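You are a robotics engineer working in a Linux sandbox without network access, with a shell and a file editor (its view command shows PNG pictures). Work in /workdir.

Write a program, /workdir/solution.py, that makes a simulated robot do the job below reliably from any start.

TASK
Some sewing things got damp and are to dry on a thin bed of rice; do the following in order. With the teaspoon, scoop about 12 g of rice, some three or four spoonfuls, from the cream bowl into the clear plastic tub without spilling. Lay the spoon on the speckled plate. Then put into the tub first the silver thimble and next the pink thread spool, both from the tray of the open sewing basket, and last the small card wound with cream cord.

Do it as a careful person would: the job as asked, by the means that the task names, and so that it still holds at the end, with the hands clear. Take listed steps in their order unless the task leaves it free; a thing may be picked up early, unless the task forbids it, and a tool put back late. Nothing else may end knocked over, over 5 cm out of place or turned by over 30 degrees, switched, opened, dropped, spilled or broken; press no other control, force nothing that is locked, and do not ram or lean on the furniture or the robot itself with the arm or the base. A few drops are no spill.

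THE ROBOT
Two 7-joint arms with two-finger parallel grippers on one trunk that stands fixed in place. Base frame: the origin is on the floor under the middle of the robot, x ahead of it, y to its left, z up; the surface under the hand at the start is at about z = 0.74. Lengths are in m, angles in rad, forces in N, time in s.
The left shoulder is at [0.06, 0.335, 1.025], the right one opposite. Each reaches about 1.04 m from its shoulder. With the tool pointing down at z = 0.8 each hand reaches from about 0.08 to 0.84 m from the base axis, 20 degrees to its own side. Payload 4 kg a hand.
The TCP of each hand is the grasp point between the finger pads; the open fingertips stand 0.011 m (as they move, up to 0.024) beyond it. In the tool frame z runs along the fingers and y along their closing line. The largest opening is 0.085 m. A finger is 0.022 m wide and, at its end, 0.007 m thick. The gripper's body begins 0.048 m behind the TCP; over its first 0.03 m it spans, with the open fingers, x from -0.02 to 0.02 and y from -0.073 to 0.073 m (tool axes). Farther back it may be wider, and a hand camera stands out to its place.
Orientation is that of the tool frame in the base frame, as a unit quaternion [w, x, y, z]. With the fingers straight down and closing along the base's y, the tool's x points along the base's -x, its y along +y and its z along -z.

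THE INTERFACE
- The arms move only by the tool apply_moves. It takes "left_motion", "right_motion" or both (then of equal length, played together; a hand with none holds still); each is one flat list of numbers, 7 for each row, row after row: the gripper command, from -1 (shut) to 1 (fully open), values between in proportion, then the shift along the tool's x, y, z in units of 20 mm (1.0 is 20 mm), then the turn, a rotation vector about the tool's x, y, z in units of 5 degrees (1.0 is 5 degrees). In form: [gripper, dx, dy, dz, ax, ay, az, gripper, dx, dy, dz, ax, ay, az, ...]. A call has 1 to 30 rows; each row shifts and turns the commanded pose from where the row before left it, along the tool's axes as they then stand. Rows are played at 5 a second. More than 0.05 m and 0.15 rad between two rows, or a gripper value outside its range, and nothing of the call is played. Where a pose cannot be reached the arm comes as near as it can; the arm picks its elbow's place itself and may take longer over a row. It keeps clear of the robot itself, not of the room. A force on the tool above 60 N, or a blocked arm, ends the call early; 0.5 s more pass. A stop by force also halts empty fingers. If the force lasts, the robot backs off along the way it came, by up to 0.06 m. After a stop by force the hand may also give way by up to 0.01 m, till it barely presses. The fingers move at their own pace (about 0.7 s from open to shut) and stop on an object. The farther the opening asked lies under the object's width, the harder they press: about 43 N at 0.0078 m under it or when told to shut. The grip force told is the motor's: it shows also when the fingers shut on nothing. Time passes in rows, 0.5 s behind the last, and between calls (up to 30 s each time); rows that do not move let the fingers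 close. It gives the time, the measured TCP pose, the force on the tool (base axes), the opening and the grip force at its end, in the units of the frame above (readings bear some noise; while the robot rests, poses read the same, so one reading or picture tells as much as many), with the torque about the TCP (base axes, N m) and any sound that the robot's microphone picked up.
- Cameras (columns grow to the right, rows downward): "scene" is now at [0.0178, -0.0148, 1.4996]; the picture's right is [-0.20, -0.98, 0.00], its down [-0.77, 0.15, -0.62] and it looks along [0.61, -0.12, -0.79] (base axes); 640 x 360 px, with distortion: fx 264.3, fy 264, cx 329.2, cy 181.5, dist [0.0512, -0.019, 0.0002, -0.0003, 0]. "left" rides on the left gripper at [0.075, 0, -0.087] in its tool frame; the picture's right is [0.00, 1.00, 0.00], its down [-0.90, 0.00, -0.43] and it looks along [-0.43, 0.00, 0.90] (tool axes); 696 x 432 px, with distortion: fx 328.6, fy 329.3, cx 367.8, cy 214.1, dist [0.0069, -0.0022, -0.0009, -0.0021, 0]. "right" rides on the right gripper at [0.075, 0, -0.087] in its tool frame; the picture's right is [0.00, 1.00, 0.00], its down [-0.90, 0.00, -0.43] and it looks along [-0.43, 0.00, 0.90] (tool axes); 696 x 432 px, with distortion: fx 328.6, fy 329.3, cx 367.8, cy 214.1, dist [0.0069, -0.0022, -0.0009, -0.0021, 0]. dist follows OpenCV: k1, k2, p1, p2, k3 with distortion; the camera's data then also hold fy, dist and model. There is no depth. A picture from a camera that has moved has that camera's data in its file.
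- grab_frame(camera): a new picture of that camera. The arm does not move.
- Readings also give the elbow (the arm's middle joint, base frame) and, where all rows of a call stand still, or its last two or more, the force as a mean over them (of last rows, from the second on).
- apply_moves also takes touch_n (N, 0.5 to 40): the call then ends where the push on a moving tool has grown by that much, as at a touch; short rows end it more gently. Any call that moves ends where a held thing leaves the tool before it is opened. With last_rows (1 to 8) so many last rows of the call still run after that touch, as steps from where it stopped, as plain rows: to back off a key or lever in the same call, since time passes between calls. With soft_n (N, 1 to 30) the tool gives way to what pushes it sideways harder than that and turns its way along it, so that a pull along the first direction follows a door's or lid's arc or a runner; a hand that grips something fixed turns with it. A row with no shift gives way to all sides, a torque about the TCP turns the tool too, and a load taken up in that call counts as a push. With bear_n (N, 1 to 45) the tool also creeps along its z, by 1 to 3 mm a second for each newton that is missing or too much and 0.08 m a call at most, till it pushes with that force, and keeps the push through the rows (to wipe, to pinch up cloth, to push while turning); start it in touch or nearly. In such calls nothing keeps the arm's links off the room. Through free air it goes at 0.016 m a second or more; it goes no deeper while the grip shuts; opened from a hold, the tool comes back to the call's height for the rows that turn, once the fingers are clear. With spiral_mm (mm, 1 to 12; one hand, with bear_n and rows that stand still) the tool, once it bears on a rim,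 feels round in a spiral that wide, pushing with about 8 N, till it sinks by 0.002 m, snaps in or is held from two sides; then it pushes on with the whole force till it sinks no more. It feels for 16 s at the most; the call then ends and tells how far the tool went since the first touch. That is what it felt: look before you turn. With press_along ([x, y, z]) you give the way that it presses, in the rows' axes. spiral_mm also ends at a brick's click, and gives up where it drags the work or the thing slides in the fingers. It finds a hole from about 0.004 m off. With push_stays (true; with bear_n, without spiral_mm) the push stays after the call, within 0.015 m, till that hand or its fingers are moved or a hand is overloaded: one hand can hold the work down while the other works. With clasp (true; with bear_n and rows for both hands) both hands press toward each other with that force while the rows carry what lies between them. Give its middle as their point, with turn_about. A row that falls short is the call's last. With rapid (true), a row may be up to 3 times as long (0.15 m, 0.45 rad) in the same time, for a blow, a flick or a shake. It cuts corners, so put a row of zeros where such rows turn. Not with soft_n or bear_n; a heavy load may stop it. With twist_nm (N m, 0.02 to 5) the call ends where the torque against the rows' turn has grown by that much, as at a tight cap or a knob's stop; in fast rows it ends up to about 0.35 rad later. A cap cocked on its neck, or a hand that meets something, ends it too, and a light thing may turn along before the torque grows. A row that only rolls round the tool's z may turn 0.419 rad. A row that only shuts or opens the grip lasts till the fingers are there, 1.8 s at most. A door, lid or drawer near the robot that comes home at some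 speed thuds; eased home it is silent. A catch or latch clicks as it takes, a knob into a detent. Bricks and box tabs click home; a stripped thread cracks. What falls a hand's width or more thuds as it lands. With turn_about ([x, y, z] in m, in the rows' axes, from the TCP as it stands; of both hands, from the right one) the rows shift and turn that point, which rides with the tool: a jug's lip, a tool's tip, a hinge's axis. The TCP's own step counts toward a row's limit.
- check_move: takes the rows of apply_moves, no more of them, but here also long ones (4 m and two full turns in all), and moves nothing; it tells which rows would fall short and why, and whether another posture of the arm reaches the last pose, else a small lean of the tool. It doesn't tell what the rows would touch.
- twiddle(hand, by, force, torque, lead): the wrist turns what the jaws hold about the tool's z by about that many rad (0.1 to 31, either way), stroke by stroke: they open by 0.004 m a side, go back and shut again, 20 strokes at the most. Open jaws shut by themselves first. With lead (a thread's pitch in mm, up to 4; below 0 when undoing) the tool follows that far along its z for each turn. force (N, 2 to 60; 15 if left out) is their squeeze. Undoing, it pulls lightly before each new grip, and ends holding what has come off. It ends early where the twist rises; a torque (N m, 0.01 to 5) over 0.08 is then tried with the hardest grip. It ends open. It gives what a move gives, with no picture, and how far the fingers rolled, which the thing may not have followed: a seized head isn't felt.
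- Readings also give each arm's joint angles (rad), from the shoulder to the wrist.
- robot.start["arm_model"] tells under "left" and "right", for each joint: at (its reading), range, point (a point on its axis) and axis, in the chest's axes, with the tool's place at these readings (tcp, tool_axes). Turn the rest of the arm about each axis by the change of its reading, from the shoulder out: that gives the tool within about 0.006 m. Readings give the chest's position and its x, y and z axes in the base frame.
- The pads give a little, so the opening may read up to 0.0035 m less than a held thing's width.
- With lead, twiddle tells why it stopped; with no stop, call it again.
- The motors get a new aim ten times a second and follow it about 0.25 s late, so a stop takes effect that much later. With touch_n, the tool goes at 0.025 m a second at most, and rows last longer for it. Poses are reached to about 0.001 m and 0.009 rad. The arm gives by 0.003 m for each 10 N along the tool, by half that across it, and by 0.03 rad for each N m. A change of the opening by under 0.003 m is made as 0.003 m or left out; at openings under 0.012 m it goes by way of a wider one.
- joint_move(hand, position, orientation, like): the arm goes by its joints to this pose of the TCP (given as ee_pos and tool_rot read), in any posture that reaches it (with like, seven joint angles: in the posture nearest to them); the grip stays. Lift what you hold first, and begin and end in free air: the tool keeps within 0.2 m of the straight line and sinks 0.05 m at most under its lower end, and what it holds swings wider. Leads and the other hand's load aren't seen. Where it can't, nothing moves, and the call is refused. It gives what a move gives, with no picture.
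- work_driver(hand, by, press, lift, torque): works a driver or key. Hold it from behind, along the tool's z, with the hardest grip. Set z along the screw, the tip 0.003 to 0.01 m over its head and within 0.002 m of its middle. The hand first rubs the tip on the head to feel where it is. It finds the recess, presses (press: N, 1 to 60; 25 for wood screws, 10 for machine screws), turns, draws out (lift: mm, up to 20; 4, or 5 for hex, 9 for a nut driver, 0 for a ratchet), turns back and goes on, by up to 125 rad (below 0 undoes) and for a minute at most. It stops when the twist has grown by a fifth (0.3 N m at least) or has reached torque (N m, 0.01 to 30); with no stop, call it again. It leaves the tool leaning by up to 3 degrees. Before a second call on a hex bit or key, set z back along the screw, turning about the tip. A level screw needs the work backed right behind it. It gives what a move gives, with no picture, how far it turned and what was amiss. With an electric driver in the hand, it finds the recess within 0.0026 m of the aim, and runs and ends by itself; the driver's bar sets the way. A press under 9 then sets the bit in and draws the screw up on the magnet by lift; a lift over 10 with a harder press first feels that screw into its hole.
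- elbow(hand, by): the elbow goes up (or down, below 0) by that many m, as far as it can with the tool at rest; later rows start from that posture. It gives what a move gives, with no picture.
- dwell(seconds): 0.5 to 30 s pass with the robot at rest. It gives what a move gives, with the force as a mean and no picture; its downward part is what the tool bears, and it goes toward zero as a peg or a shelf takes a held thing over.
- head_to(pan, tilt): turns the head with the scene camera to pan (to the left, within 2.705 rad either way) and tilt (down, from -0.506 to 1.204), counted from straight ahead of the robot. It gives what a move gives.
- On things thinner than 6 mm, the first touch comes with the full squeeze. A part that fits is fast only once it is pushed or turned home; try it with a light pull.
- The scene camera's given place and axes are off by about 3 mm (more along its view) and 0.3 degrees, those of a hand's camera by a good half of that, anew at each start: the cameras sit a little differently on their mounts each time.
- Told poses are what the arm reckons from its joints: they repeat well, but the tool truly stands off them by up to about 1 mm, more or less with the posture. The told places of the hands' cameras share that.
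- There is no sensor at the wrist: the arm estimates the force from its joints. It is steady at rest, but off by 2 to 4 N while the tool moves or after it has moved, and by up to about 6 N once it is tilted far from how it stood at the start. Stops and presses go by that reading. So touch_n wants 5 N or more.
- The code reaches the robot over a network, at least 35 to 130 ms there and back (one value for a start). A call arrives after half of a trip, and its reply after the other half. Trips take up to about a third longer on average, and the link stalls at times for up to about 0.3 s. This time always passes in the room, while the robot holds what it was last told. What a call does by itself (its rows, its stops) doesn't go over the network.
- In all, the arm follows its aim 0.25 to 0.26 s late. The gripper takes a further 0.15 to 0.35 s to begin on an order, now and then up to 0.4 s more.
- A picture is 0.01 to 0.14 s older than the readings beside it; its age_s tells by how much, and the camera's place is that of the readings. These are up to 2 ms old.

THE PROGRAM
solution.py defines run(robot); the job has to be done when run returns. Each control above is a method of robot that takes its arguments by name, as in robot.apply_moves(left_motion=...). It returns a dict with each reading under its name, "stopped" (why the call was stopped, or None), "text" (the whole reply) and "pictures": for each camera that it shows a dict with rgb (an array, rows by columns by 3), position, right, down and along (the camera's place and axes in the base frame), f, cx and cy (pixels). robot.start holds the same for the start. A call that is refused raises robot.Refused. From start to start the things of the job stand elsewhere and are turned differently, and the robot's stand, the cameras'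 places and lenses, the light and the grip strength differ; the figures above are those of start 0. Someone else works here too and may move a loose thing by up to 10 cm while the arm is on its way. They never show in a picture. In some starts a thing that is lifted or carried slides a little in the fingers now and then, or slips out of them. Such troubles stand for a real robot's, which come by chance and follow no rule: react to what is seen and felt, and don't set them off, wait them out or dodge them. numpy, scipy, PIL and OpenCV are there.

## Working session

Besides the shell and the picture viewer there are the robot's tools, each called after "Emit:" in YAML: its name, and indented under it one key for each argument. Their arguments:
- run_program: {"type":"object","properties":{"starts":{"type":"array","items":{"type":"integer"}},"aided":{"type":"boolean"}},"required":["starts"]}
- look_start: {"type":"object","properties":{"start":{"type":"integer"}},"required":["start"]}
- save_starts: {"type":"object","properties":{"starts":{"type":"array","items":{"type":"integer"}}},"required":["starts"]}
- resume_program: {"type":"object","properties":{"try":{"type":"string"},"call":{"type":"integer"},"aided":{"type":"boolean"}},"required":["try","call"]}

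Start 0 reads:
time: 0.0
left_ee_pos: [0.4224, 0.181, 1.1026]
left_tool_rot: [0.0, 0.0, 1.0, 0.0]
left_wrist_force: [0.0, 0.0, 0.0]
left_torque: [0.0, 0.0, 0.0]
left_finger_gap: 0.0853
left_gripper_force: 0.0
left_joint angles: [0.08, 0.211, -0.393, 1.454, 0.08, 1.491, 2.672]
left_elbow: [0.146, 0.3292, 1.4373]
right_ee_pos: [0.4236, -0.1792, 1.0971]
right_tool_rot: [0.001, 0.0, 1.0, 0.001]
right_wrist_force: [0.0, 0.0, 0.0]
right_torque: [0.0, 0.0, 0.0]
right_finger_gap: 0.0853
right_gripper_force: 0.0
right_joint angles: [-0.312, 0.321, -0.979, 1.456, 0.265, 1.504, 2.482]
right_elbow: [0.179, -0.3771, 1.426]
chest position: [-0.0001, -0.0001, 1.0248]
chest axes: [[1.0, 0.0, 0.0], [0.0, 1.0, 0.0], [0.0, 0.0, 1.0]]
head pan, tilt: [-0.199, 0.902]
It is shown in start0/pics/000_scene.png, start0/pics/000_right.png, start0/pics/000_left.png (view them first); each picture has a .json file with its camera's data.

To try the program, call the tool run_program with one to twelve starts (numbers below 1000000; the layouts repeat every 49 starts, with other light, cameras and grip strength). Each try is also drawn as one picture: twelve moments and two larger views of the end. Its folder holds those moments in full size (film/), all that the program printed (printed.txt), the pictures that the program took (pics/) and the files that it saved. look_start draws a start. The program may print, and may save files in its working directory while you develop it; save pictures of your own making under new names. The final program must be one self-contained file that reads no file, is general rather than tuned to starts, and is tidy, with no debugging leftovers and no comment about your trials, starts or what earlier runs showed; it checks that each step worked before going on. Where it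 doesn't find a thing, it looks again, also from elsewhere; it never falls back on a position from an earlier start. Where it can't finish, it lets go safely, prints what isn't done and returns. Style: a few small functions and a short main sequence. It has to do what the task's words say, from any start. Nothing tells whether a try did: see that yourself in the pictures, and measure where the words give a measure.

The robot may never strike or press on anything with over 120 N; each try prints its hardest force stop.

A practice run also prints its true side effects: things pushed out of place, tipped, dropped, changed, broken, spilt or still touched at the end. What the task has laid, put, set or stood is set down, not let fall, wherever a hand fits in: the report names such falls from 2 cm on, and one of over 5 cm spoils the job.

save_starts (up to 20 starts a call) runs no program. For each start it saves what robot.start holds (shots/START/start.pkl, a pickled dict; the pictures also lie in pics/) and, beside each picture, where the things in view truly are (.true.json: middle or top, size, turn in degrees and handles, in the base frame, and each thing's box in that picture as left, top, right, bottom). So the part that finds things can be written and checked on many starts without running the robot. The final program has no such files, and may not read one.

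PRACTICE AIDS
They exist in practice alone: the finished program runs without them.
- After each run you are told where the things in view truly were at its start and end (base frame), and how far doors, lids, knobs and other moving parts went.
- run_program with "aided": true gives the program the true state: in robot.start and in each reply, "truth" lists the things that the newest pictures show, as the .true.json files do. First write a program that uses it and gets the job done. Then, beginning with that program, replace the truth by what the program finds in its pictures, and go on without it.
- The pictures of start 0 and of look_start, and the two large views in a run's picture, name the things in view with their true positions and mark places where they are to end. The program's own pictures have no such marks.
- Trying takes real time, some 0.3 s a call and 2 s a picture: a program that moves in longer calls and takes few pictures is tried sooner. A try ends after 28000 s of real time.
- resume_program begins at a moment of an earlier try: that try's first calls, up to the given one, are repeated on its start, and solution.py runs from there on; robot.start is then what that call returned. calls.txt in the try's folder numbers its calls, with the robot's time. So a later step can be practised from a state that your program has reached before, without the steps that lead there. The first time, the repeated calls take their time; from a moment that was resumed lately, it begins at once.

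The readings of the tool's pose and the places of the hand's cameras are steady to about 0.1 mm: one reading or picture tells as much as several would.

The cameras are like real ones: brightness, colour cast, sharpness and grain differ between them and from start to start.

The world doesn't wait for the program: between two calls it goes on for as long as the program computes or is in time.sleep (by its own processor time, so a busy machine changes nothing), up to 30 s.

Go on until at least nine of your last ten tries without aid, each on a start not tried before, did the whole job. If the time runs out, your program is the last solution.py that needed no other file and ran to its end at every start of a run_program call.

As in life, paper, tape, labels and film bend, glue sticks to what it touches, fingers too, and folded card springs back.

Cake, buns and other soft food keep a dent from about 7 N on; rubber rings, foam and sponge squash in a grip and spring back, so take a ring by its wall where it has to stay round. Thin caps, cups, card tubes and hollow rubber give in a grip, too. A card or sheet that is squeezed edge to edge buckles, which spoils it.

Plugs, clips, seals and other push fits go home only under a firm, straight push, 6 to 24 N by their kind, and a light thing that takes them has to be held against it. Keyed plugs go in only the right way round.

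```bash
cd /workdir; ls -laR . | head -50; cat start0/pics/*.json; nproc; free -g; python3 -c "import sys, numpy, scipy, cv2, PIL; print(sys.version, numpy.__version__, scipy.__version__, cv2.__version__, PIL.__version__)"; pip list 2>/dev/null
```

```text
.:
total 16
drwxr-xr-x  4 agent agent 4096 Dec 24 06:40 .
drwxr-xr-x 22 root  root  4096 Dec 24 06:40 ..
drwxr-xr-x  2 agent agent 4096 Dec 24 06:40 pics
drwxr-xr-x  3 agent agent 4096 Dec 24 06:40 start0

./pics:
total 8
drwxr-xr-x 2 agent agent 4096 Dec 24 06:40 .
drwxr-xr-x 4 agent agent 4096 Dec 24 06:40 ..

./start0:
total 12
drwxr-xr-x 3 agent agent 4096 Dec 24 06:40 .
drwxr-xr-x 4 agent agent 4096 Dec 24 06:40 ..
drwxr-xr-x 2 agent agent 4096 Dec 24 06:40 pics

./start0/pics:
total 1228
drwxr-xr-x 2 agent agent   4096 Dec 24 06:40 .
drwxr-xr-x 3 agent agent   4096 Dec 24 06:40 ..
-rw-r--r-- 1 agent agent    275 Jan  1  1970 000_left.json
-rw-r--r-- 1 agent agent 389824 Jan  1  1970 000_left.png
-rw-r--r-- 1 agent agent    273 Jan  1  1970 000_right.json
-rw-r--r-- 1 agent agent 463926 Jan  1  1970 000_right.png
-rw-r--r-- 1 agent agent    277 Jan  1  1970 000_scene.json
-rw-r--r-- 1 agent agent 374326 Jan  1  1970 000_scene.png
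{"position": [0.3469, 0.1818, 1.1891], "right": [-0.0001, 1.0, -0.0002], "down": [0.9024, 0.0003, 0.431], "along": [0.431, -0.0001, -0.9024], "f": 328.6, "cx": 367.8, "cy": 214.1, "fy": 329.3, "dist": [0.0069, -0.0022, -0.0009, -0.0021, 0], "model": "radial", "age_s": 0.032}{"position": [0.3492, -0.1797, 1.1837], "right": [-0.0004, 1.0, 0.0011], "down": [0.9017, -0.0, 0.4324], "along": [0.4324, 0.0011, -0.9017], "f": 328.6, "cx": 367.8, "cy": 214.1, "fy": 329.3, "dist": [0.0069, -0.0022, -0.0009, -0.0021, 0], "model": "radial", "age_s": 0.02}{"position": [0.0178, -0.0148, 1.4996], "right": [-0.1971, -0.9804, 0.0], "down": [-0.7698, 0.1547, -0.6193], "along": [0.6071, -0.122, -0.7852], "f": 264.3, "cx": 329.2, "cy": 181.5, "fy": 264.0, "dist": [0.0512, -0.019, 0.0002, -0.0003, 0], "model": "radial", "age_s": 0.033}2
               total        used        free      shared  buff/cache   available
Mem:               3           0           3           0           0           3
Swap:              0           0           0
3.13.15 (main, Aug  5 2026, 12:25:43) [GCC 15.3.0] 2.3.5 1.16.1 4.12.0 12.3.0
```

View /workdir/start0/pics/000_scene.png

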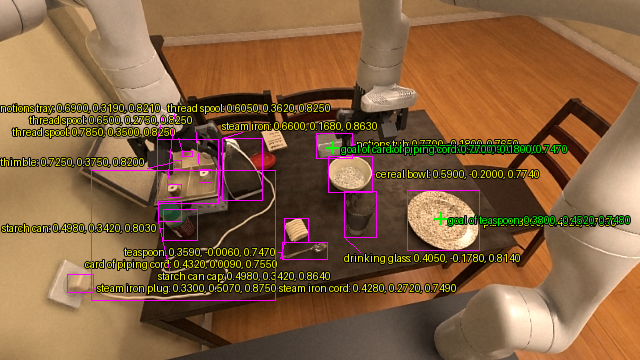

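View /workdir/start0/pics/000_right.png

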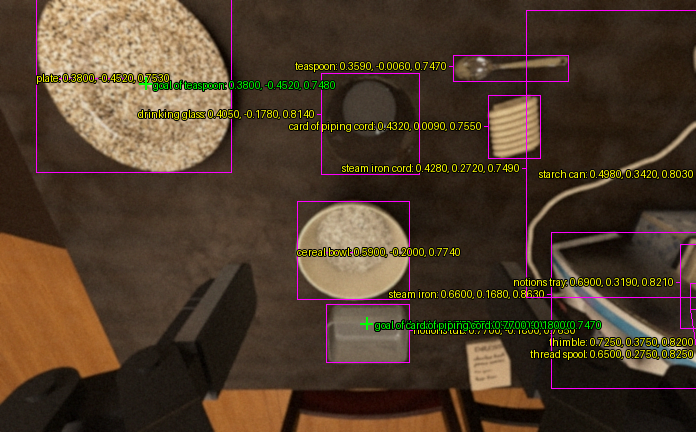

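View /workdir/start0/pics/000_left.png

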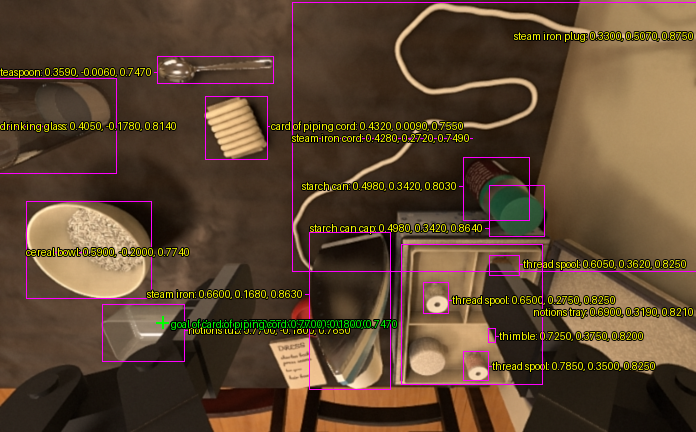

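Emit:
save_starts:
  starts: [0,1,2,3,4,5,6,7,8,9,10,11,12,13,14,15,16,17,18,19]

```text
shots/0: start.pkl, pics/000_scene.true.json, pics/000_right.true.json, pics/000_left.true.json
shots/1: start.pkl, pics/000_scene.true.json, pics/000_right.true.json, pics/000_left.true.json
shots/2: start.pkl, pics/000_scene.true.json, pics/000_right.true.json, pics/000_left.true.json
shots/3: start.pkl, pics/000_scene.true.json, pics/000_right.true.json, pics/000_left.true.json
shots/4: start.pkl, pics/000_scene.true.json, pics/000_right.true.json, pics/000_left.true.json
shots/5: start.pkl, pics/000_scene.true.json, pics/000_right.true.json, pics/000_left.true.json
shots/6: start.pkl, pics/000_scene.true.json, pics/000_right.true.json, pics/000_left.true.json
shots/7: start.pkl, pics/000_scene.true.json, pics/000_right.true.json, pics/000_left.true.json
shots/8: start.pkl, pics/000_scene.true.json, pics/000_right.true.json, pics/000_left.true.json
shots/9: start.pkl, pics/000_scene.true.json, pics/000_right.true.json, pics/000_left.true.json
shots/10: start.pkl, pics/000_scene.true.json, pics/000_right.true.json, pics/000_left.true.json
shots/11: start.pkl, pics/000_scene.true.json, pics/000_right.true.json, pics/000_left.true.json
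shots/12: start.pkl, pics/000_scene.true.json, pics/000_right.true.json, pics/000_left.true.json
shots/13: start.pkl, pics/000_scene.true.json, pics/000_right.true.json, pics/000_left.true.json
shots/14: start.pkl, pics/000_scene.true.json, pics/000_right.true.json, pics/000_left.true.json
shots/15: start.pkl, pics/000_scene.true.json, pics/000_right.true.json, pics/000_left.true.json
shots/16: start.pkl, pics/000_scene.true.json, pics/000_right.true.json, pics/000_left.true.json
shots/17: start.pkl, pics/000_scene.true.json, pics/000_right.true.json, pics/000_left.true.json
shots/18: start.pkl, pics/000_scene.true.json, pics/000_right.true.json, pics/000_left.true.json
shots/19: start.pkl, pics/000_scene.true.json, pics/000_right.true.json, pics/000_left.true.json
```

```bash
cd /workdir; ls shots/0/pics; cat shots/0/pics/000_scene.true.json; echo; python3 -c "
import pickle
d=pickle.load(open('shots/0/start.pkl','rb'))
for k,v in d.items():
    if k=='pictures':
        for c,p in v.items(): print(c,{a:(b.shape if hasattr(b,'shape') and b.size>10 else b) for a,b in p.items()})
    else: print(k,repr(v))
"
```

```text
000_left.json
000_left.png
000_left.true.json
000_right.json
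000_right.png
000_right.true.json
000_scene.json
000_scene.png
000_scene.true.json
{"time_s": 0.0, "things": [{"name": "teaspoon", "centre": [0.359, -0.006, 0.747], "size": [0.14, 0.029, 0.014], "yaw": -86.0, "tilt": 0, "foot_top_z": [0.74, 0.754], "handles": [[0.358, 0.013, 0.747]], "box": [282, 242, 327, 259]}, {"name": "cereal bowl", "centre": [0.59, -0.2, 0.774], "size": [0.15, 0.148, 0.068], "yaw": 90.0, "tilt": 0, "foot_top_z": [0.74, 0.808], "box": [328, 156, 372, 192]}, {"name": "notions tub", "centre": [0.77, -0.18, 0.765], "size": [0.13, 0.09, 0.05], "yaw": 90.0, "tilt": 0, "foot_top_z": [0.74, 0.79], "box": [316, 133, 352, 158]}, {"name": "plate", "centre": [0.38, -0.452, 0.753], "size": [0.216, 0.216, 0.026], "yaw": 84.0, "tilt": 0, "foot_top_z": [0.74, 0.766], "box": [407, 190, 479, 250]}, {"name": "thimble", "centre": [0.725, 0.375, 0.82], "size": [0.019, 0.019, 0.021], "yaw": 90.0, "tilt": 0, "foot_top_z": [0.81, 0.831], "box": [173, 160, 181, 169]}, {"name": "thread spool", "centre": [0.785, 0.35, 0.825], "size": [0.029, 0.028, 0.03], "yaw": 90.0, "tilt": 0, "foot_top_z": [0.81, 0.84], "box": [182, 151, 192, 156]}, {"name": "card of piping cord", "centre": [0.432, 0.009, 0.755], "size": [0.07, 0.06, 0.03], "yaw": 17.0, "tilt": 0, "foot_top_z": [0.74, 0.77], "box": [284, 218, 308, 242]}, {"name": "drinking glass", "centre": [0.405, -0.178, 0.814], "size": [0.086, 0.084, 0.148], "yaw": 90.0, "tilt": 0, "foot_top_z": [0.74, 0.888], "box": [344, 191, 376, 237]}, {"name": "starch can cap", "centre": [0.498, 0.342, 0.864], "size": [0.045, 0.045, 0.034], "yaw": 100.0, "tilt": 0, "foot_top_z": [0.847, 0.881], "box": [158, 201, 181, 221]}, {"name": "steam iron", "centre": [0.66, 0.168, 0.863], "size": [0.246, 0.109, 0.128], "yaw": -81.0, "tilt": 90, "foot_top_z":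 [0.74, 0.986], "box": [222, 138, 262, 200]}, {"name": "starch can", "centre": [0.498, 0.342, 0.803], "size": [0.052, 0.052, 0.126], "yaw": 100.0, "tilt": 0, "foot_top_z": [0.74, 0.866], "box": [163, 209, 197, 240]}, {"name": "steam iron cord", "centre": [0.428, 0.272, 0.749], "corners": [[0.294, 0.268, 0.743], [0.583, 0.068, 0.743], [0.704, 0.128, 0.754], [0.33, 0.5, 0.795]], "top_z": 0.845, "box": [91, 170, 275, 300]}, {"name": "thread spool", "centre": [0.65, 0.275, 0.825], "size": [0.029, 0.028, 0.03], "yaw": 90.0, "tilt": 0, "foot_top_z": [0.81, 0.84], "box": [199, 169, 211, 182]}, {"name": "thread spool", "centre": [0.605, 0.362, 0.825], "size": [0.029, 0.028, 0.03], "yaw": 90.0, "tilt": 0, "foot_top_z": [0.81, 0.84], "box": [167, 184, 181, 197]}, {"name": "steam iron plug", "centre": [0.33, 0.507, 0.875], "size": [0.03, 0.036, 0.045], "yaw": 0.0, "tilt": 90, "foot_top_z": [0.857, 0.893], "box": [67, 274, 93, 292]}, {"name": "notions tray", "centre": [0.69, 0.319, 0.821], "size": [0.166, 0.248, 0.03], "yaw": 90.0, "tilt": 0, "foot_top_z": [0.806, 0.836], "box": [157, 139, 218, 203]}]}
stopped None
text 'time: 0.0\nleft_ee_pos: [0.4224, 0.181, 1.1026]\nleft_tool_rot: [0.0, 0.0, 1.0, 0.0]\nleft_wrist_force: [0.0, 0.0, 0.0]\nleft_torque: [0.0, 0.0, 0.0]\nleft_finger_gap: 0.0853\nleft_gripper_force: 0.0\nleft_joint angles: [0.08, 0.211, -0.393, 1.454, 0.08, 1.491, 2.672]\nleft_elbow: [0.146, 0.3292, 1.4373]\nright_ee_pos: [0.4236, -0.1792, 1.0971]\nright_tool_rot: [0.001, 0.0, 1.0, 0.001]\nright_wrist_force: [0.0, 0.0, 0.0]\nright_torque: [0.0, 0.0, 0.0]\nright_finger_gap: 0.0853\nright_gripper_force: 0.0\nright_joint angles: [-0.312, 0.321, -0.979, 1.456, 0.265, 1.504, 2.482]\nright_elbow: [0.179, -0.3771, 1.426]\nchest position: [-0.0001, -0.0001, 1.0248]\nchest axes: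 [[1.0, 0.0, 0.0], [0.0, 1.0, 0.0], [0.0, 0.0, 1.0]]\nhead pan, tilt: [-0.199, 0.902]'
time 0.0
left_ee_pos [0.4224, 0.181, 1.1026]
left_tool_rot [0.0, 0.0, 1.0, 0.0]
left_wrist_force [0.0, 0.0, 0.0]
left_torque [0.0, 0.0, 0.0]
left_finger_gap 0.0853
left_gripper_force 0.0
left_joint angles [0.08, 0.211, -0.393, 1.454, 0.08, 1.491, 2.672]
left_elbow [0.146, 0.3292, 1.4373]
right_ee_pos [0.4236, -0.1792, 1.0971]
right_tool_rot [0.001, 0.0, 1.0, 0.001]
right_wrist_force [0.0, 0.0, 0.0]
right_torque [0.0, 0.0, 0.0]
right_finger_gap 0.0853
right_gripper_force 0.0
right_joint angles [-0.312, 0.321, -0.979, 1.456, 0.265, 1.504, 2.482]
right_elbow [0.179, -0.3771, 1.426]
chest position [-0.0001, -0.0001, 1.0248]
chest axes [[1.0, 0.0, 0.0], [0.0, 1.0, 0.0], [0.0, 0.0, 1.0]]
head pan, tilt [-0.199, 0.902]
scene {'position': array([ 0.0178, -0.0148,  1.4996]), 'right': array([-0.1971, -0.9804,  0.    ]), 'down': array([-0.7698,  0.1547, -0.6193]), 'along': array([ 0.6071, -0.122 , -0.7852]), 'f': 264.3, 'cx': 329.2, 'cy': 181.5, 'fy': 264.0, 'dist': array([ 0.0512, -0.019 ,  0.0002, -0.0003,  0.    ]), 'model': 'radial', 'age_s': 0.033, 'rgb': (360, 640, 3)}
right {'position': array([ 0.3492, -0.1797,  1.1837]), 'right': array([-4.0e-04,  1.0e+00,  1.1e-03]), 'down': array([ 0.9017, -0.    ,  0.4324]), 'along': array([ 0.4324,  0.0011, -0.9017]), 'f': 328.6, 'cx': 367.8, 'cy': 214.1, 'fy': 329.3, 'dist': array([ 0.0069, -0.0022, -0.0009, -0.0021,  0.    ]), 'model': 'radial', 'age_s': 0.02, 'rgb': (432, 696, 3)}
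left {'position': array([0.3469, 0.1818, 1.1891]), 'right': array([-1.e-04,  1.e+00, -2.e-04]), 'down': array([9.024e-01, 3.000e-04, 4.310e-01]), 'along': array([ 4.310e-01, -1.000e-04, -9.024e-01]), 'f': 328.6, 'cx': 367.8, 'cy': 214.1, 'fy': 329.3, 'dist': array([ 0.0069, -0.0022, -0.0009, -0.0021,  0.    ]), 'model': 'radial', 'age_s': 0.032, 'rgb': (432, 696, 3)}
arm_model {'left': {'at': [0.07994, 0.21153, -0.39183, 1.45473, 0.08046, 1.49138, 2.6714], 'range': [[-3.05433, 3.05433], [-2.19911, 2.19911], [-3.05433, 3.05433], [0.03491, 2.53073], [-3.05433, 3.05433], [-2.04204, 2.04204], [-3.05433, 3.05433]], 'point': [[0.06, 0.33, -0.1284], [0.0604, 0.3354, 0.0], [0.105, 0.3382, 0.2057], [0.1462, 0.329, 0.4119], [0.3286, 0.2291, 0.3958], [0.4226, 0.1811, 0.3874], [0.4225, 0.181, 0.2199]], 'axis': [[0.0, 0.0, -1.0], [0.0798, 0.9968, 0.0], [0.2094, -0.0168, 0.9777], [0.4459, 0.8915, -0.0802], [0.8886, -0.4517, -0.0796], [0.4531, 0.8915, 0.0], [-0.0002, 0.0001, -1.0]], 'slides': [False, False, False, False, False, False, False], 'tcp': [0.4225, 0.181, 0.0779], 'tool_axes': [[-1.0, 0.0001, 0.0002], [0.0001, 1.0, 0.0001], [-0.0002, 0.0001, -1.0]]}, 'right': {'at': [-0.31241, 0.32166, -0.97948, 1.45491, 0.26581, 1.50378, 2.48151], 'range': [[-3.05433, 3.05433], [-2.19911, 2.19911], [-3.05433, 3.05433], [0.03491, 2.53073], [-3.05433, 3.05433], [-2.04204, 2.04204], [-3.05433, 3.05433]], 'point': [[0.06, -0.33, -0.1284], [0.0584, -0.3351, 0.0], [0.1197, -0.3616, 0.1996], [0.1793, -0.3771, 0.4009], [0.3399, -0.2447, 0.3889], [0.4232, -0.1797, 0.382], [0.4233, -0.1793, 0.2146]], 'axis': [[0.0, 0.0, 1.0], [0.3074, 0.9516, 0.0], [-0.3008, 0.0972, -0.9487], [-0.5781, 0.7726, 0.2624], [-0.7882, -0.612, 0.0653], [-0.6133, 0.7899, 0.0003], [-0.0012, -0.0013, 1.0]], 'slides': [False, False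, False, False, False, False, False], 'tcp': [0.4235, -0.1792, 0.0725], 'tool_axes': [[-1.0, -0.0001, -0.0012], [-0.0001, 1.0, 0.0013], [0.0012, 0.0013, -1.0]]}}
```

Emit:
save_starts:
  starts: [20,21,22,23,24,25,26,27,28,29,30,31,32,33,34,35,36,37,38,39]

```text
shots/20: start.pkl, pics/000_scene.true.json, pics/000_right.true.json, pics/000_left.true.json
shots/21: start.pkl, pics/000_scene.true.json, pics/000_right.true.json, pics/000_left.true.json
shots/22: start.pkl, pics/000_scene.true.json, pics/000_right.true.json, pics/000_left.true.json
shots/23: start.pkl, pics/000_scene.true.json, pics/000_right.true.json, pics/000_left.true.json
shots/24: start.pkl, pics/000_scene.true.json, pics/000_right.true.json, pics/000_left.true.json
shots/25: start.pkl, pics/000_scene.true.json, pics/000_right.true.json, pics/000_left.true.json
shots/26: start.pkl, pics/000_scene.true.json, pics/000_right.true.json, pics/000_left.true.json
shots/27: start.pkl, pics/000_scene.true.json, pics/000_right.true.json, pics/000_left.true.json
shots/28: start.pkl, pics/000_scene.true.json, pics/000_right.true.json, pics/000_left.true.json
shots/29: start.pkl, pics/000_scene.true.json, pics/000_right.true.json, pics/000_left.true.json
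shots/30: start.pkl, pics/000_scene.true.json, pics/000_right.true.json, pics/000_left.true.json
shots/31: start.pkl, pics/000_scene.true.json, pics/000_right.true.json, pics/000_left.true.json
shots/32: start.pkl, pics/000_scene.true.json, pics/000_right.true.json, pics/000_left.true.json
shots/33: start.pkl, pics/000_scene.true.json, pics/000_right.true.json, pics/000_left.true.json
shots/34: start.pkl, pics/000_scene.true.json, pics/000_right.true.json, pics/000_left.true.json
shots/35: start.pkl, pics/000_scene.true.json, pics/000_right.true.json, pics/000_left.true.json
shots/36: start.pkl, pics/000_scene.true.json, pics/000_right.true.json, pics/000_left.true.json
shots/37: start.pkl, pics/000_scene.true.json, pics/000_right.true.json, pics/000_left.true.json
shots/38: start.pkl, pics/000_scene.true.json, pics/000_right.true.json, pics/000_left.true.json
shots/39: start.pkl, pics/000_scene.true.json, pics/000_right.true.json, pics/000_left.true.json
```

Emit:
save_starts:
  starts: [40,41,42,43,44,45,46,47,48,49,50,51,52,53,54,55,56,57,58,59]

```text
shots/40: start.pkl, pics/000_scene.true.json, pics/000_right.true.json, pics/000_left.true.json
shots/41: start.pkl, pics/000_scene.true.json, pics/000_right.true.json, pics/000_left.true.json
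shots/42: start.pkl, pics/000_scene.true.json, pics/000_right.true.json, pics/000_left.true.json
shots/43: start.pkl, pics/000_scene.true.json, pics/000_right.true.json, pics/000_left.true.json
shots/44: start.pkl, pics/000_scene.true.json, pics/000_right.true.json, pics/000_left.true.json
shots/45: start.pkl, pics/000_scene.true.json, pics/000_right.true.json, pics/000_left.true.json
shots/46: start.pkl, pics/000_scene.true.json, pics/000_right.true.json, pics/000_left.true.json
shots/47: start.pkl, pics/000_scene.true.json, pics/000_right.true.json, pics/000_left.true.json
shots/48: start.pkl, pics/000_scene.true.json, pics/000_right.true.json, pics/000_left.true.json
shots/49: start.pkl, pics/000_scene.true.json, pics/000_right.true.json, pics/000_left.true.json
shots/50: start.pkl, pics/000_scene.true.json, pics/000_right.true.json, pics/000_left.true.json
shots/51: start.pkl, pics/000_scene.true.json, pics/000_right.true.json, pics/000_left.true.json
shots/52: start.pkl, pics/000_scene.true.json, pics/000_right.true.json, pics/000_left.true.json
shots/53: start.pkl, pics/000_scene.true.json, pics/000_right.true.json, pics/000_left.true.json
shots/54: start.pkl, pics/000_scene.true.json, pics/000_right.true.json, pics/000_left.true.json
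shots/55: start.pkl, pics/000_scene.true.json, pics/000_right.true.json, pics/000_left.true.json
shots/56: start.pkl, pics/000_scene.true.json, pics/000_right.true.json, pics/000_left.true.json
shots/57: start.pkl, pics/000_scene.true.json, pics/000_right.true.json, pics/000_left.true.json
shots/58: start.pkl, pics/000_scene.true.json, pics/000_right.true.json, pics/000_left.true.json
shots/59: start.pkl, pics/000_scene.true.json, pics/000_right.true.json, pics/000_left.true.json
```

```bash
cd /workdir; mkdir -p view tools; cat > tools/mont.py <<'E'
import sys, cv2, numpy as np
def mont(files, cols, out, scale=1.0, labels=None):
    ims=[cv2.imread(f) if isinstance(f,str) else f for f in files]
    h=max(i.shape[0] for i in ims); w=max(i.shape[1] for i in ims)
    rows=(len(ims)+cols-1)//cols
    M=np.zeros((rows*h,cols*w,3),np.uint8)
    for k,i in enumerate(ims):
        i=i.copy()
        t=labels[k] if labels else (files[k][-28:] if isinstance(files[k],str) else str(k))
        cv2.putText(i,str(t),(4,14),0,0.5,(0,255,255),1)
        M[k//cols*h:k//cols*h+i.shape[0],k%cols*w:k%cols*w+i.shape[1]]=i
    if scale!=1: M=cv2.resize(M,None,fx=scale,fy=scale,interpolation=cv2.INTER_AREA if scale<1 else cv2.INTER_CUBIC)
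    cv2.imwrite(out,M)
if __name__=='__main__':
    mont(sys.argv[4:],int(sys.argv[2]),sys.argv[1],float(sys.argv[3]))
E
python3 tools/mont.py view/m1.png 3 1 $(for i in 0 1 2 3 4 5 6 7 8 9 10 11; do echo shots/$i/pics/000_scene.png; done)
python3 - <<'E'
import json,glob,collections
for s in range(60):
    T={}
    for c in ['scene','left','right']:
        for t in json.load(open(f'shots/{s}/pics/000_{c}.true.json'))['things']:
            T[(t['name'],tuple(t['centre']))]=t
    def g(n): return [t for (k,_),t in T.items() if k==n]
    o=f'{s:2d}'
    for n,a in [('teaspoon','sp'),('cereal bowl','bowl'),('notions tub','tub'),('plate','pl'),('card of piping cord','card'),('notions tray','tray'),('thimble','th'),('drinking glass','gl'),('steam iron','iron')]:
        x=g(n)
        o+=f' {a}:'+(','.join('%.2f,%.2f/%d'%(t['centre'][0],t['centre'][1],t['yaw']) for t in x) or '-')
    print(o)
E
```

```text
 0 sp:0.36,-0.01/-86 bowl:0.59,-0.20/90 tub:0.77,-0.18/90 pl:0.38,-0.45/84 card:0.43,0.01/17 tray:0.69,0.32/90 th:0.72,0.38/90 gl:0.41,-0.18/90 iron:0.66,0.17/-81
 1 sp:0.45,0.01/-23 bowl:0.59,-0.15/90 tub:0.77,-0.13/90 pl:0.56,-0.48/-80 card:0.43,0.12/-167 tray:0.69,0.37/90 th:- gl:0.41,-0.13/90 iron:0.66,0.22/-81
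 2 sp:0.36,-0.07/65 bowl:0.64,-0.20/90 tub:0.82,-0.18/90 pl:0.40,-0.52/-86 card:0.56,-0.02/-70 tray:0.74,0.32/90 th:0.78,0.38/90 gl:0.46,-0.18/90 iron:0.71,0.17/-81
 3 sp:0.34,-0.07/17 bowl:0.59,-0.20/90 tub:0.77,-0.18/90 pl:0.38,-0.47/-31 card:0.48,0.00/166 tray:0.69,0.32/90 th:0.72,0.38/90 gl:0.41,-0.18/90 iron:0.66,0.17/-81
 4 sp:0.46,-0.04/-1 bowl:0.59,-0.20/90 tub:0.77,-0.18/90 pl:0.38,-0.54/-8 card:0.50,0.06/105 tray:0.69,0.32/90 th:- gl:0.41,-0.18/90 iron:0.66,0.17/-81
 5 sp:0.35,-0.14/-70 bowl:0.64,-0.20/90 tub:0.82,-0.18/90 pl:0.42,-0.46/107 card:0.51,0.03/169 tray:0.74,0.32/90 th:0.78,0.38/90 gl:0.46,-0.18/90 iron:0.71,0.17/-81
 6 sp:0.29,-0.05/109 bowl:0.54,-0.20/90 tub:0.72,-0.18/90 pl:0.38,-0.40/-90 card:0.39,-0.02/-34 tray:0.64,0.32/90 th:0.68,0.38/90 gl:0.35,-0.18/90 iron:0.61,0.17/-81
 7 sp:0.34,0.01/60 bowl:0.59,-0.15/90 tub:0.77,-0.13/90 pl:0.37,-0.38/19 card:0.50,0.09/-144 tray:0.69,0.37/90 th:0.72,0.42/90 gl:0.41,-0.13/90 iron:0.66,0.22/-81
 8 sp:0.41,0.05/11 bowl:0.64,-0.15/90 tub:0.82,-0.13/90 pl:0.44,-0.44/28 card:0.56,-0.02/-9 tray:0.74,0.37/90 th:0.78,0.42/90 gl:0.46,-0.13/90 iron:0.71,0.22/-81
 9 sp:0.29,-0.04/-77 bowl:0.59,-0.20/90 tub:0.77,-0.18/90 pl:0.36,-0.50/175 card:0.49,0.02/79 tray:0.69,0.32/90 th:- gl:0.41,-0.18/90 iron:0.66,0.17/-81
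10 sp:0.47,-0.02/-98 bowl:0.64,-0.20/90 tub:0.82,-0.18/90 pl:0.45,-0.43/170 card:0.55,0.04/-168 tray:- th:0.78,0.38/90 gl:0.46,-0.18/90 iron:0.71,0.17/-81
11 sp:0.33,-0.01/61 bowl:0.59,-0.20/90 tub:0.77,-0.18/90 pl:0.36,-0.45/106 card:0.52,-0.05/-142 tray:0.69,0.32/90 th:0.72,0.38/90 gl:0.41,-0.18/90 iron:0.66,0.17/-81
12 sp:0.46,-0.00/-143 bowl:0.64,-0.20/90 tub:0.82,-0.18/90 pl:0.40,-0.44/94 card:0.60,0.03/110 tray:0.74,0.32/90 th:0.78,0.38/90 gl:0.46,-0.18/90 iron:0.71,0.17/-81
13 sp:0.30,-0.07/62 bowl:0.59,-0.15/90 tub:0.77,-0.13/90 pl:0.38,-0.48/12 card:0.48,0.05/-97 tray:0.69,0.37/90 th:- gl:0.41,-0.13/90 iron:0.66,0.22/-81
14 sp:0.37,-0.03/-151 bowl:0.59,-0.20/90 tub:0.77,-0.18/90 pl:0.38,-0.43/-3 card:0.51,-0.00/-7 tray:0.69,0.32/90 th:- gl:0.41,-0.18/90 iron:0.66,0.17/-81
15 sp:0.30,-0.02/-165 bowl:0.54,-0.15/90 tub:0.72,-0.13/90 pl:0.30,-0.43/101 card:0.42,0.08/62 tray:0.64,0.37/90 th:0.68,0.42/90 gl:0.35,-0.13/90 iron:0.61,0.22/-81
16 sp:0.38,-0.06/-40 bowl:0.59,-0.20/90 tub:0.77,-0.18/90 pl:0.39,-0.48/40 card:0.43,0.08/113 tray:0.69,0.32/90 th:0.72,0.38/90 gl:0.41,-0.18/90 iron:0.66,0.17/-81
17 sp:0.36,0.03/16 bowl:0.64,-0.20/90 tub:0.82,-0.18/90 pl:0.55,-0.56/167 card:0.57,-0.06/-142 tray:0.74,0.32/90 th:0.78,0.38/90 gl:0.46,-0.18/90 iron:0.71,0.17/-81
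18 sp:0.33,-0.11/179 bowl:0.54,-0.20/90 tub:0.72,-0.18/90 pl:0.35,-0.48/167 card:0.42,-0.01/88 tray:0.64,0.32/90 th:0.68,0.38/90 gl:0.35,-0.18/90 iron:0.61,0.17/-81
19 sp:0.35,-0.07/171 bowl:0.59,-0.20/90 tub:0.77,-0.18/90 pl:0.36,-0.53/-24 card:0.52,0.04/34 tray:0.69,0.32/90 th:0.72,0.38/90 gl:0.41,-0.18/90 iron:0.66,0.17/-81
20 sp:0.36,-0.08/97 bowl:0.64,-0.15/90 tub:0.82,-0.13/90 pl:0.41,-0.50/-86 card:0.53,0.10/-156 tray:0.74,0.37/90 th:- gl:0.46,-0.13/90 iron:0.71,0.22/-81
21 sp:0.32,-0.03/-118 bowl:0.59,-0.20/90 tub:0.77,-0.18/90 pl:0.36,-0.54/170 card:0.51,-0.05/-175 tray:0.69,0.32/90 th:0.72,0.38/90 gl:0.41,-0.18/90 iron:0.66,0.17/-81
22 sp:0.35,0.07/-11 bowl:0.54,-0.15/90 tub:0.72,-0.13/90 pl:0.33,-0.47/-96 card:0.50,0.08/110 tray:0.64,0.37/90 th:0.68,0.42/90 gl:0.35,-0.13/90 iron:0.61,0.22/-81
23 sp:0.34,-0.07/-4 bowl:0.54,-0.20/90 tub:0.72,-0.18/90 pl:0.39,-0.48/-90 card:0.46,0.01/-62 tray:0.64,0.32/90 th:0.68,0.38/90 gl:0.35,-0.18/90 iron:0.61,0.17/-81
24 sp:0.30,-0.04/-20 bowl:0.54,-0.20/90 tub:0.72,-0.18/90 pl:0.41,-0.55/-112 card:0.47,0.02/173 tray:0.64,0.32/90 th:0.68,0.38/90 gl:0.35,-0.18/90 iron:0.61,0.17/-81
25 sp:0.41,-0.03/45 bowl:0.64,-0.20/90 tub:0.82,-0.18/90 pl:0.44,-0.47/98 card:0.54,0.07/-55 tray:0.74,0.32/90 th:- gl:0.46,-0.18/90 iron:0.71,0.17/-81
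26 sp:0.29,-0.18/-91 bowl:0.59,-0.20/90 tub:0.77,-0.18/90 pl:0.50,-0.56/96 card:0.47,0.04/173 tray:0.69,0.32/90 th:0.72,0.38/90 gl:0.41,-0.18/90 iron:0.66,0.17/-81
27 sp:0.37,-0.06/-134 bowl:0.59,-0.20/90 tub:0.77,-0.18/90 pl:0.38,-0.44/-86 card:0.49,-0.03/168 tray:0.69,0.32/90 th:0.72,0.38/90 gl:0.41,-0.18/90 iron:0.66,0.17/-81
28 sp:0.49,-0.08/-2 bowl:0.59,-0.20/90 tub:0.77,-0.18/90 pl:0.41,-0.49/62 card:0.48,0.00/-165 tray:0.69,0.32/90 th:0.72,0.38/90 gl:0.41,-0.18/90 iron:0.66,0.17/-81
29 sp:0.25,-0.10/81 bowl:0.54,-0.20/90 tub:0.72,-0.18/90 pl:0.32,-0.46/95 card:0.39,0.04/-145 tray:0.64,0.32/90 th:- gl:0.35,-0.18/90 iron:0.61,0.17/-81
30 sp:0.38,-0.00/-140 bowl:0.64,-0.15/90 tub:0.82,-0.13/90 pl:0.45,-0.48/108 card:0.55,0.11/-134 tray:- th:- gl:0.46,-0.13/90 iron:0.71,0.22/-81
31 sp:0.44,-0.08/-173 bowl:0.54,-0.20/90 tub:0.72,-0.18/90 pl:0.34,-0.52/-137 card:0.44,0.03/13 tray:0.64,0.32/90 th:0.68,0.38/90 gl:0.35,-0.18/90 iron:0.61,0.17/-81
32 sp:0.48,-0.16/93 bowl:0.59,-0.15/90 tub:0.77,-0.13/90 pl:0.39,-0.43/-38 card:0.51,0.11/-136 tray:0.69,0.37/90 th:- gl:0.41,-0.13/90 iron:0.66,0.22/-81
33 sp:0.39,-0.03/40 bowl:0.64,-0.20/90 tub:0.82,-0.18/90 pl:0.46,-0.49/141 card:0.53,-0.07/-4 tray:0.74,0.32/90 th:0.78,0.38/90 gl:0.46,-0.18/90 iron:0.71,0.17/-81
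34 sp:0.36,-0.04/36 bowl:0.64,-0.20/90 tub:0.82,-0.18/90 pl:0.45,-0.50/-4 card:0.54,-0.03/11 tray:0.74,0.32/90 th:- gl:0.46,-0.18/90 iron:0.71,0.17/-81
35 sp:0.43,0.03/45 bowl:0.59,-0.15/90 tub:0.77,-0.13/90 pl:0.44,-0.36/180 card:0.52,0.10/-18 tray:0.69,0.37/90 th:0.72,0.42/90 gl:0.41,-0.13/90 iron:0.66,0.22/-81
36 sp:0.40,0.01/176 bowl:0.59,-0.20/90 tub:0.77,-0.18/90 pl:0.39,-0.47/-122 card:0.52,0.05/-110 tray:0.69,0.32/90 th:0.72,0.38/90 gl:0.41,-0.18/90 iron:0.66,0.17/-81
37 sp:0.39,-0.08/-159 bowl:0.64,-0.20/90 tub:0.82,-0.18/90 pl:0.53,-0.54/66 card:0.55,-0.03/-73 tray:0.74,0.32/90 th:0.78,0.38/90 gl:0.46,-0.18/90 iron:0.71,0.17/-81
38 sp:0.35,-0.08/71 bowl:0.64,-0.20/90 tub:0.82,-0.18/90 pl:0.43,-0.50/76 card:0.51,0.02/115 tray:0.74,0.32/90 th:0.78,0.38/90 gl:0.46,-0.18/90 iron:0.71,0.17/-81
39 sp:0.38,-0.03/-62 bowl:0.64,-0.20/90 tub:0.82,-0.18/90 pl:0.42,-0.55/-179 card:0.56,0.05/-159 tray:0.74,0.32/90 th:0.78,0.38/90 gl:0.46,-0.18/90 iron:0.71,0.17/-81
40 sp:0.42,-0.01/85 bowl:0.59,-0.20/90 tub:0.77,-0.18/90 pl:0.45,-0.55/15 card:0.50,0.07/41 tray:0.69,0.32/90 th:0.72,0.38/90 gl:0.41,-0.18/90 iron:0.66,0.17/-81
41 sp:0.26,0.03/170 bowl:0.54,-0.15/90 tub:0.72,-0.13/90 pl:0.34,-0.44/-115 card:0.39,0.12/-12 tray:0.64,0.37/90 th:0.68,0.42/90 gl:0.35,-0.13/90 iron:0.61,0.22/-81
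42 sp:0.29,-0.13/-102 bowl:0.59,-0.20/90 tub:0.77,-0.18/90 pl:0.44,-0.45/-173 card:0.43,0.01/125 tray:0.69,0.32/90 th:0.72,0.38/90 gl:0.41,-0.18/90 iron:0.66,0.17/-81
43 sp:0.41,0.00/175 bowl:0.59,-0.20/90 tub:0.77,-0.18/90 pl:0.38,-0.44/-13 card:0.46,-0.07/-75 tray:0.69,0.32/90 th:0.72,0.38/90 gl:0.41,-0.18/90 iron:0.66,0.17/-81
44 sp:0.40,0.04/118 bowl:0.59,-0.15/90 tub:0.77,-0.13/90 pl:0.42,-0.37/102 card:0.51,-0.00/159 tray:0.69,0.37/90 th:0.72,0.42/90 gl:0.41,-0.13/90 iron:0.66,0.22/-81
45 sp:0.41,0.02/-106 bowl:0.59,-0.15/90 tub:0.77,-0.13/90 pl:0.40,-0.44/101 card:0.51,-0.02/20 tray:0.69,0.37/90 th:- gl:0.41,-0.13/90 iron:0.66,0.22/-81
46 sp:0.26,-0.05/-174 bowl:0.54,-0.20/90 tub:0.72,-0.18/90 pl:0.32,-0.47/-115 card:0.47,0.03/-12 tray:0.64,0.32/90 th:0.68,0.38/90 gl:0.35,-0.18/90 iron:0.61,0.17/-81
47 sp:0.33,-0.05/-167 bowl:0.59,-0.20/90 tub:0.77,-0.18/90 pl:0.40,-0.47/100 card:0.49,-0.03/29 tray:0.69,0.32/90 th:0.72,0.38/90 gl:0.41,-0.18/90 iron:0.66,0.17/-81
48 sp:0.39,0.00/-23 bowl:0.64,-0.20/90 tub:0.82,-0.18/90 pl:0.47,-0.56/-174 card:0.56,-0.06/83 tray:0.74,0.32/90 th:- gl:0.46,-0.18/90 iron:0.71,0.17/-81
49 sp:0.36,-0.01/-86 bowl:0.59,-0.20/90 tub:0.77,-0.18/90 pl:0.38,-0.45/84 card:0.43,0.01/17 tray:0.69,0.32/90 th:- gl:0.41,-0.18/90 iron:0.66,0.17/-81
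50 sp:0.45,0.01/-23 bowl:0.59,-0.15/90 tub:0.77,-0.13/90 pl:0.56,-0.48/-80 card:0.43,0.12/-167 tray:0.69,0.37/90 th:0.72,0.42/90 gl:0.41,-0.13/90 iron:0.66,0.22/-81
51 sp:0.36,-0.07/65 bowl:0.64,-0.20/90 tub:0.82,-0.18/90 pl:0.40,-0.52/-86 card:0.56,-0.02/-70 tray:0.74,0.32/90 th:- gl:0.46,-0.18/90 iron:0.71,0.17/-81
52 sp:0.34,-0.07/17 bowl:0.59,-0.20/90 tub:0.77,-0.18/90 pl:0.38,-0.47/-31 card:0.48,0.00/166 tray:0.69,0.32/90 th:0.72,0.38/90 gl:0.41,-0.18/90 iron:0.66,0.17/-81
53 sp:0.46,-0.04/-1 bowl:0.59,-0.20/90 tub:0.77,-0.18/90 pl:0.38,-0.54/-8 card:0.50,0.06/105 tray:0.69,0.32/90 th:0.72,0.38/90 gl:0.41,-0.18/90 iron:0.66,0.17/-81
54 sp:0.35,-0.14/-70 bowl:0.64,-0.20/90 tub:0.82,-0.18/90 pl:0.42,-0.46/107 card:0.51,0.03/169 tray:0.74,0.32/90 th:0.78,0.38/90 gl:0.46,-0.18/90 iron:0.71,0.17/-81
55 sp:0.29,-0.05/109 bowl:0.54,-0.20/90 tub:0.72,-0.18/90 pl:0.38,-0.40/-90 card:0.39,-0.02/-34 tray:0.64,0.32/90 th:0.68,0.38/90 gl:0.35,-0.18/90 iron:0.61,0.17/-81
56 sp:0.34,0.01/60 bowl:0.59,-0.15/90 tub:0.77,-0.13/90 pl:0.37,-0.38/19 card:0.50,0.09/-144 tray:0.69,0.37/90 th:0.72,0.42/90 gl:0.41,-0.13/90 iron:0.66,0.22/-81
57 sp:0.41,0.05/11 bowl:0.64,-0.15/90 tub:0.82,-0.13/90 pl:0.44,-0.44/28 card:0.56,-0.02/-9 tray:0.74,0.37/90 th:- gl:0.46,-0.13/90 iron:0.71,0.22/-81
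58 sp:0.29,-0.04/-77 bowl:0.59,-0.20/90 tub:0.77,-0.18/90 pl:0.36,-0.50/175 card:0.49,0.02/79 tray:0.69,0.32/90 th:0.72,0.38/90 gl:0.41,-0.18/90 iron:0.66,0.17/-81
59 sp:0.47,-0.02/-98 bowl:0.64,-0.20/90 tub:0.82,-0.18/90 pl:0.45,-0.43/170 card:0.55,0.04/-168 tray:0.74,0.32/90 th:0.78,0.38/90 gl:0.46,-0.18/90 iron:0.71,0.17/-81
```

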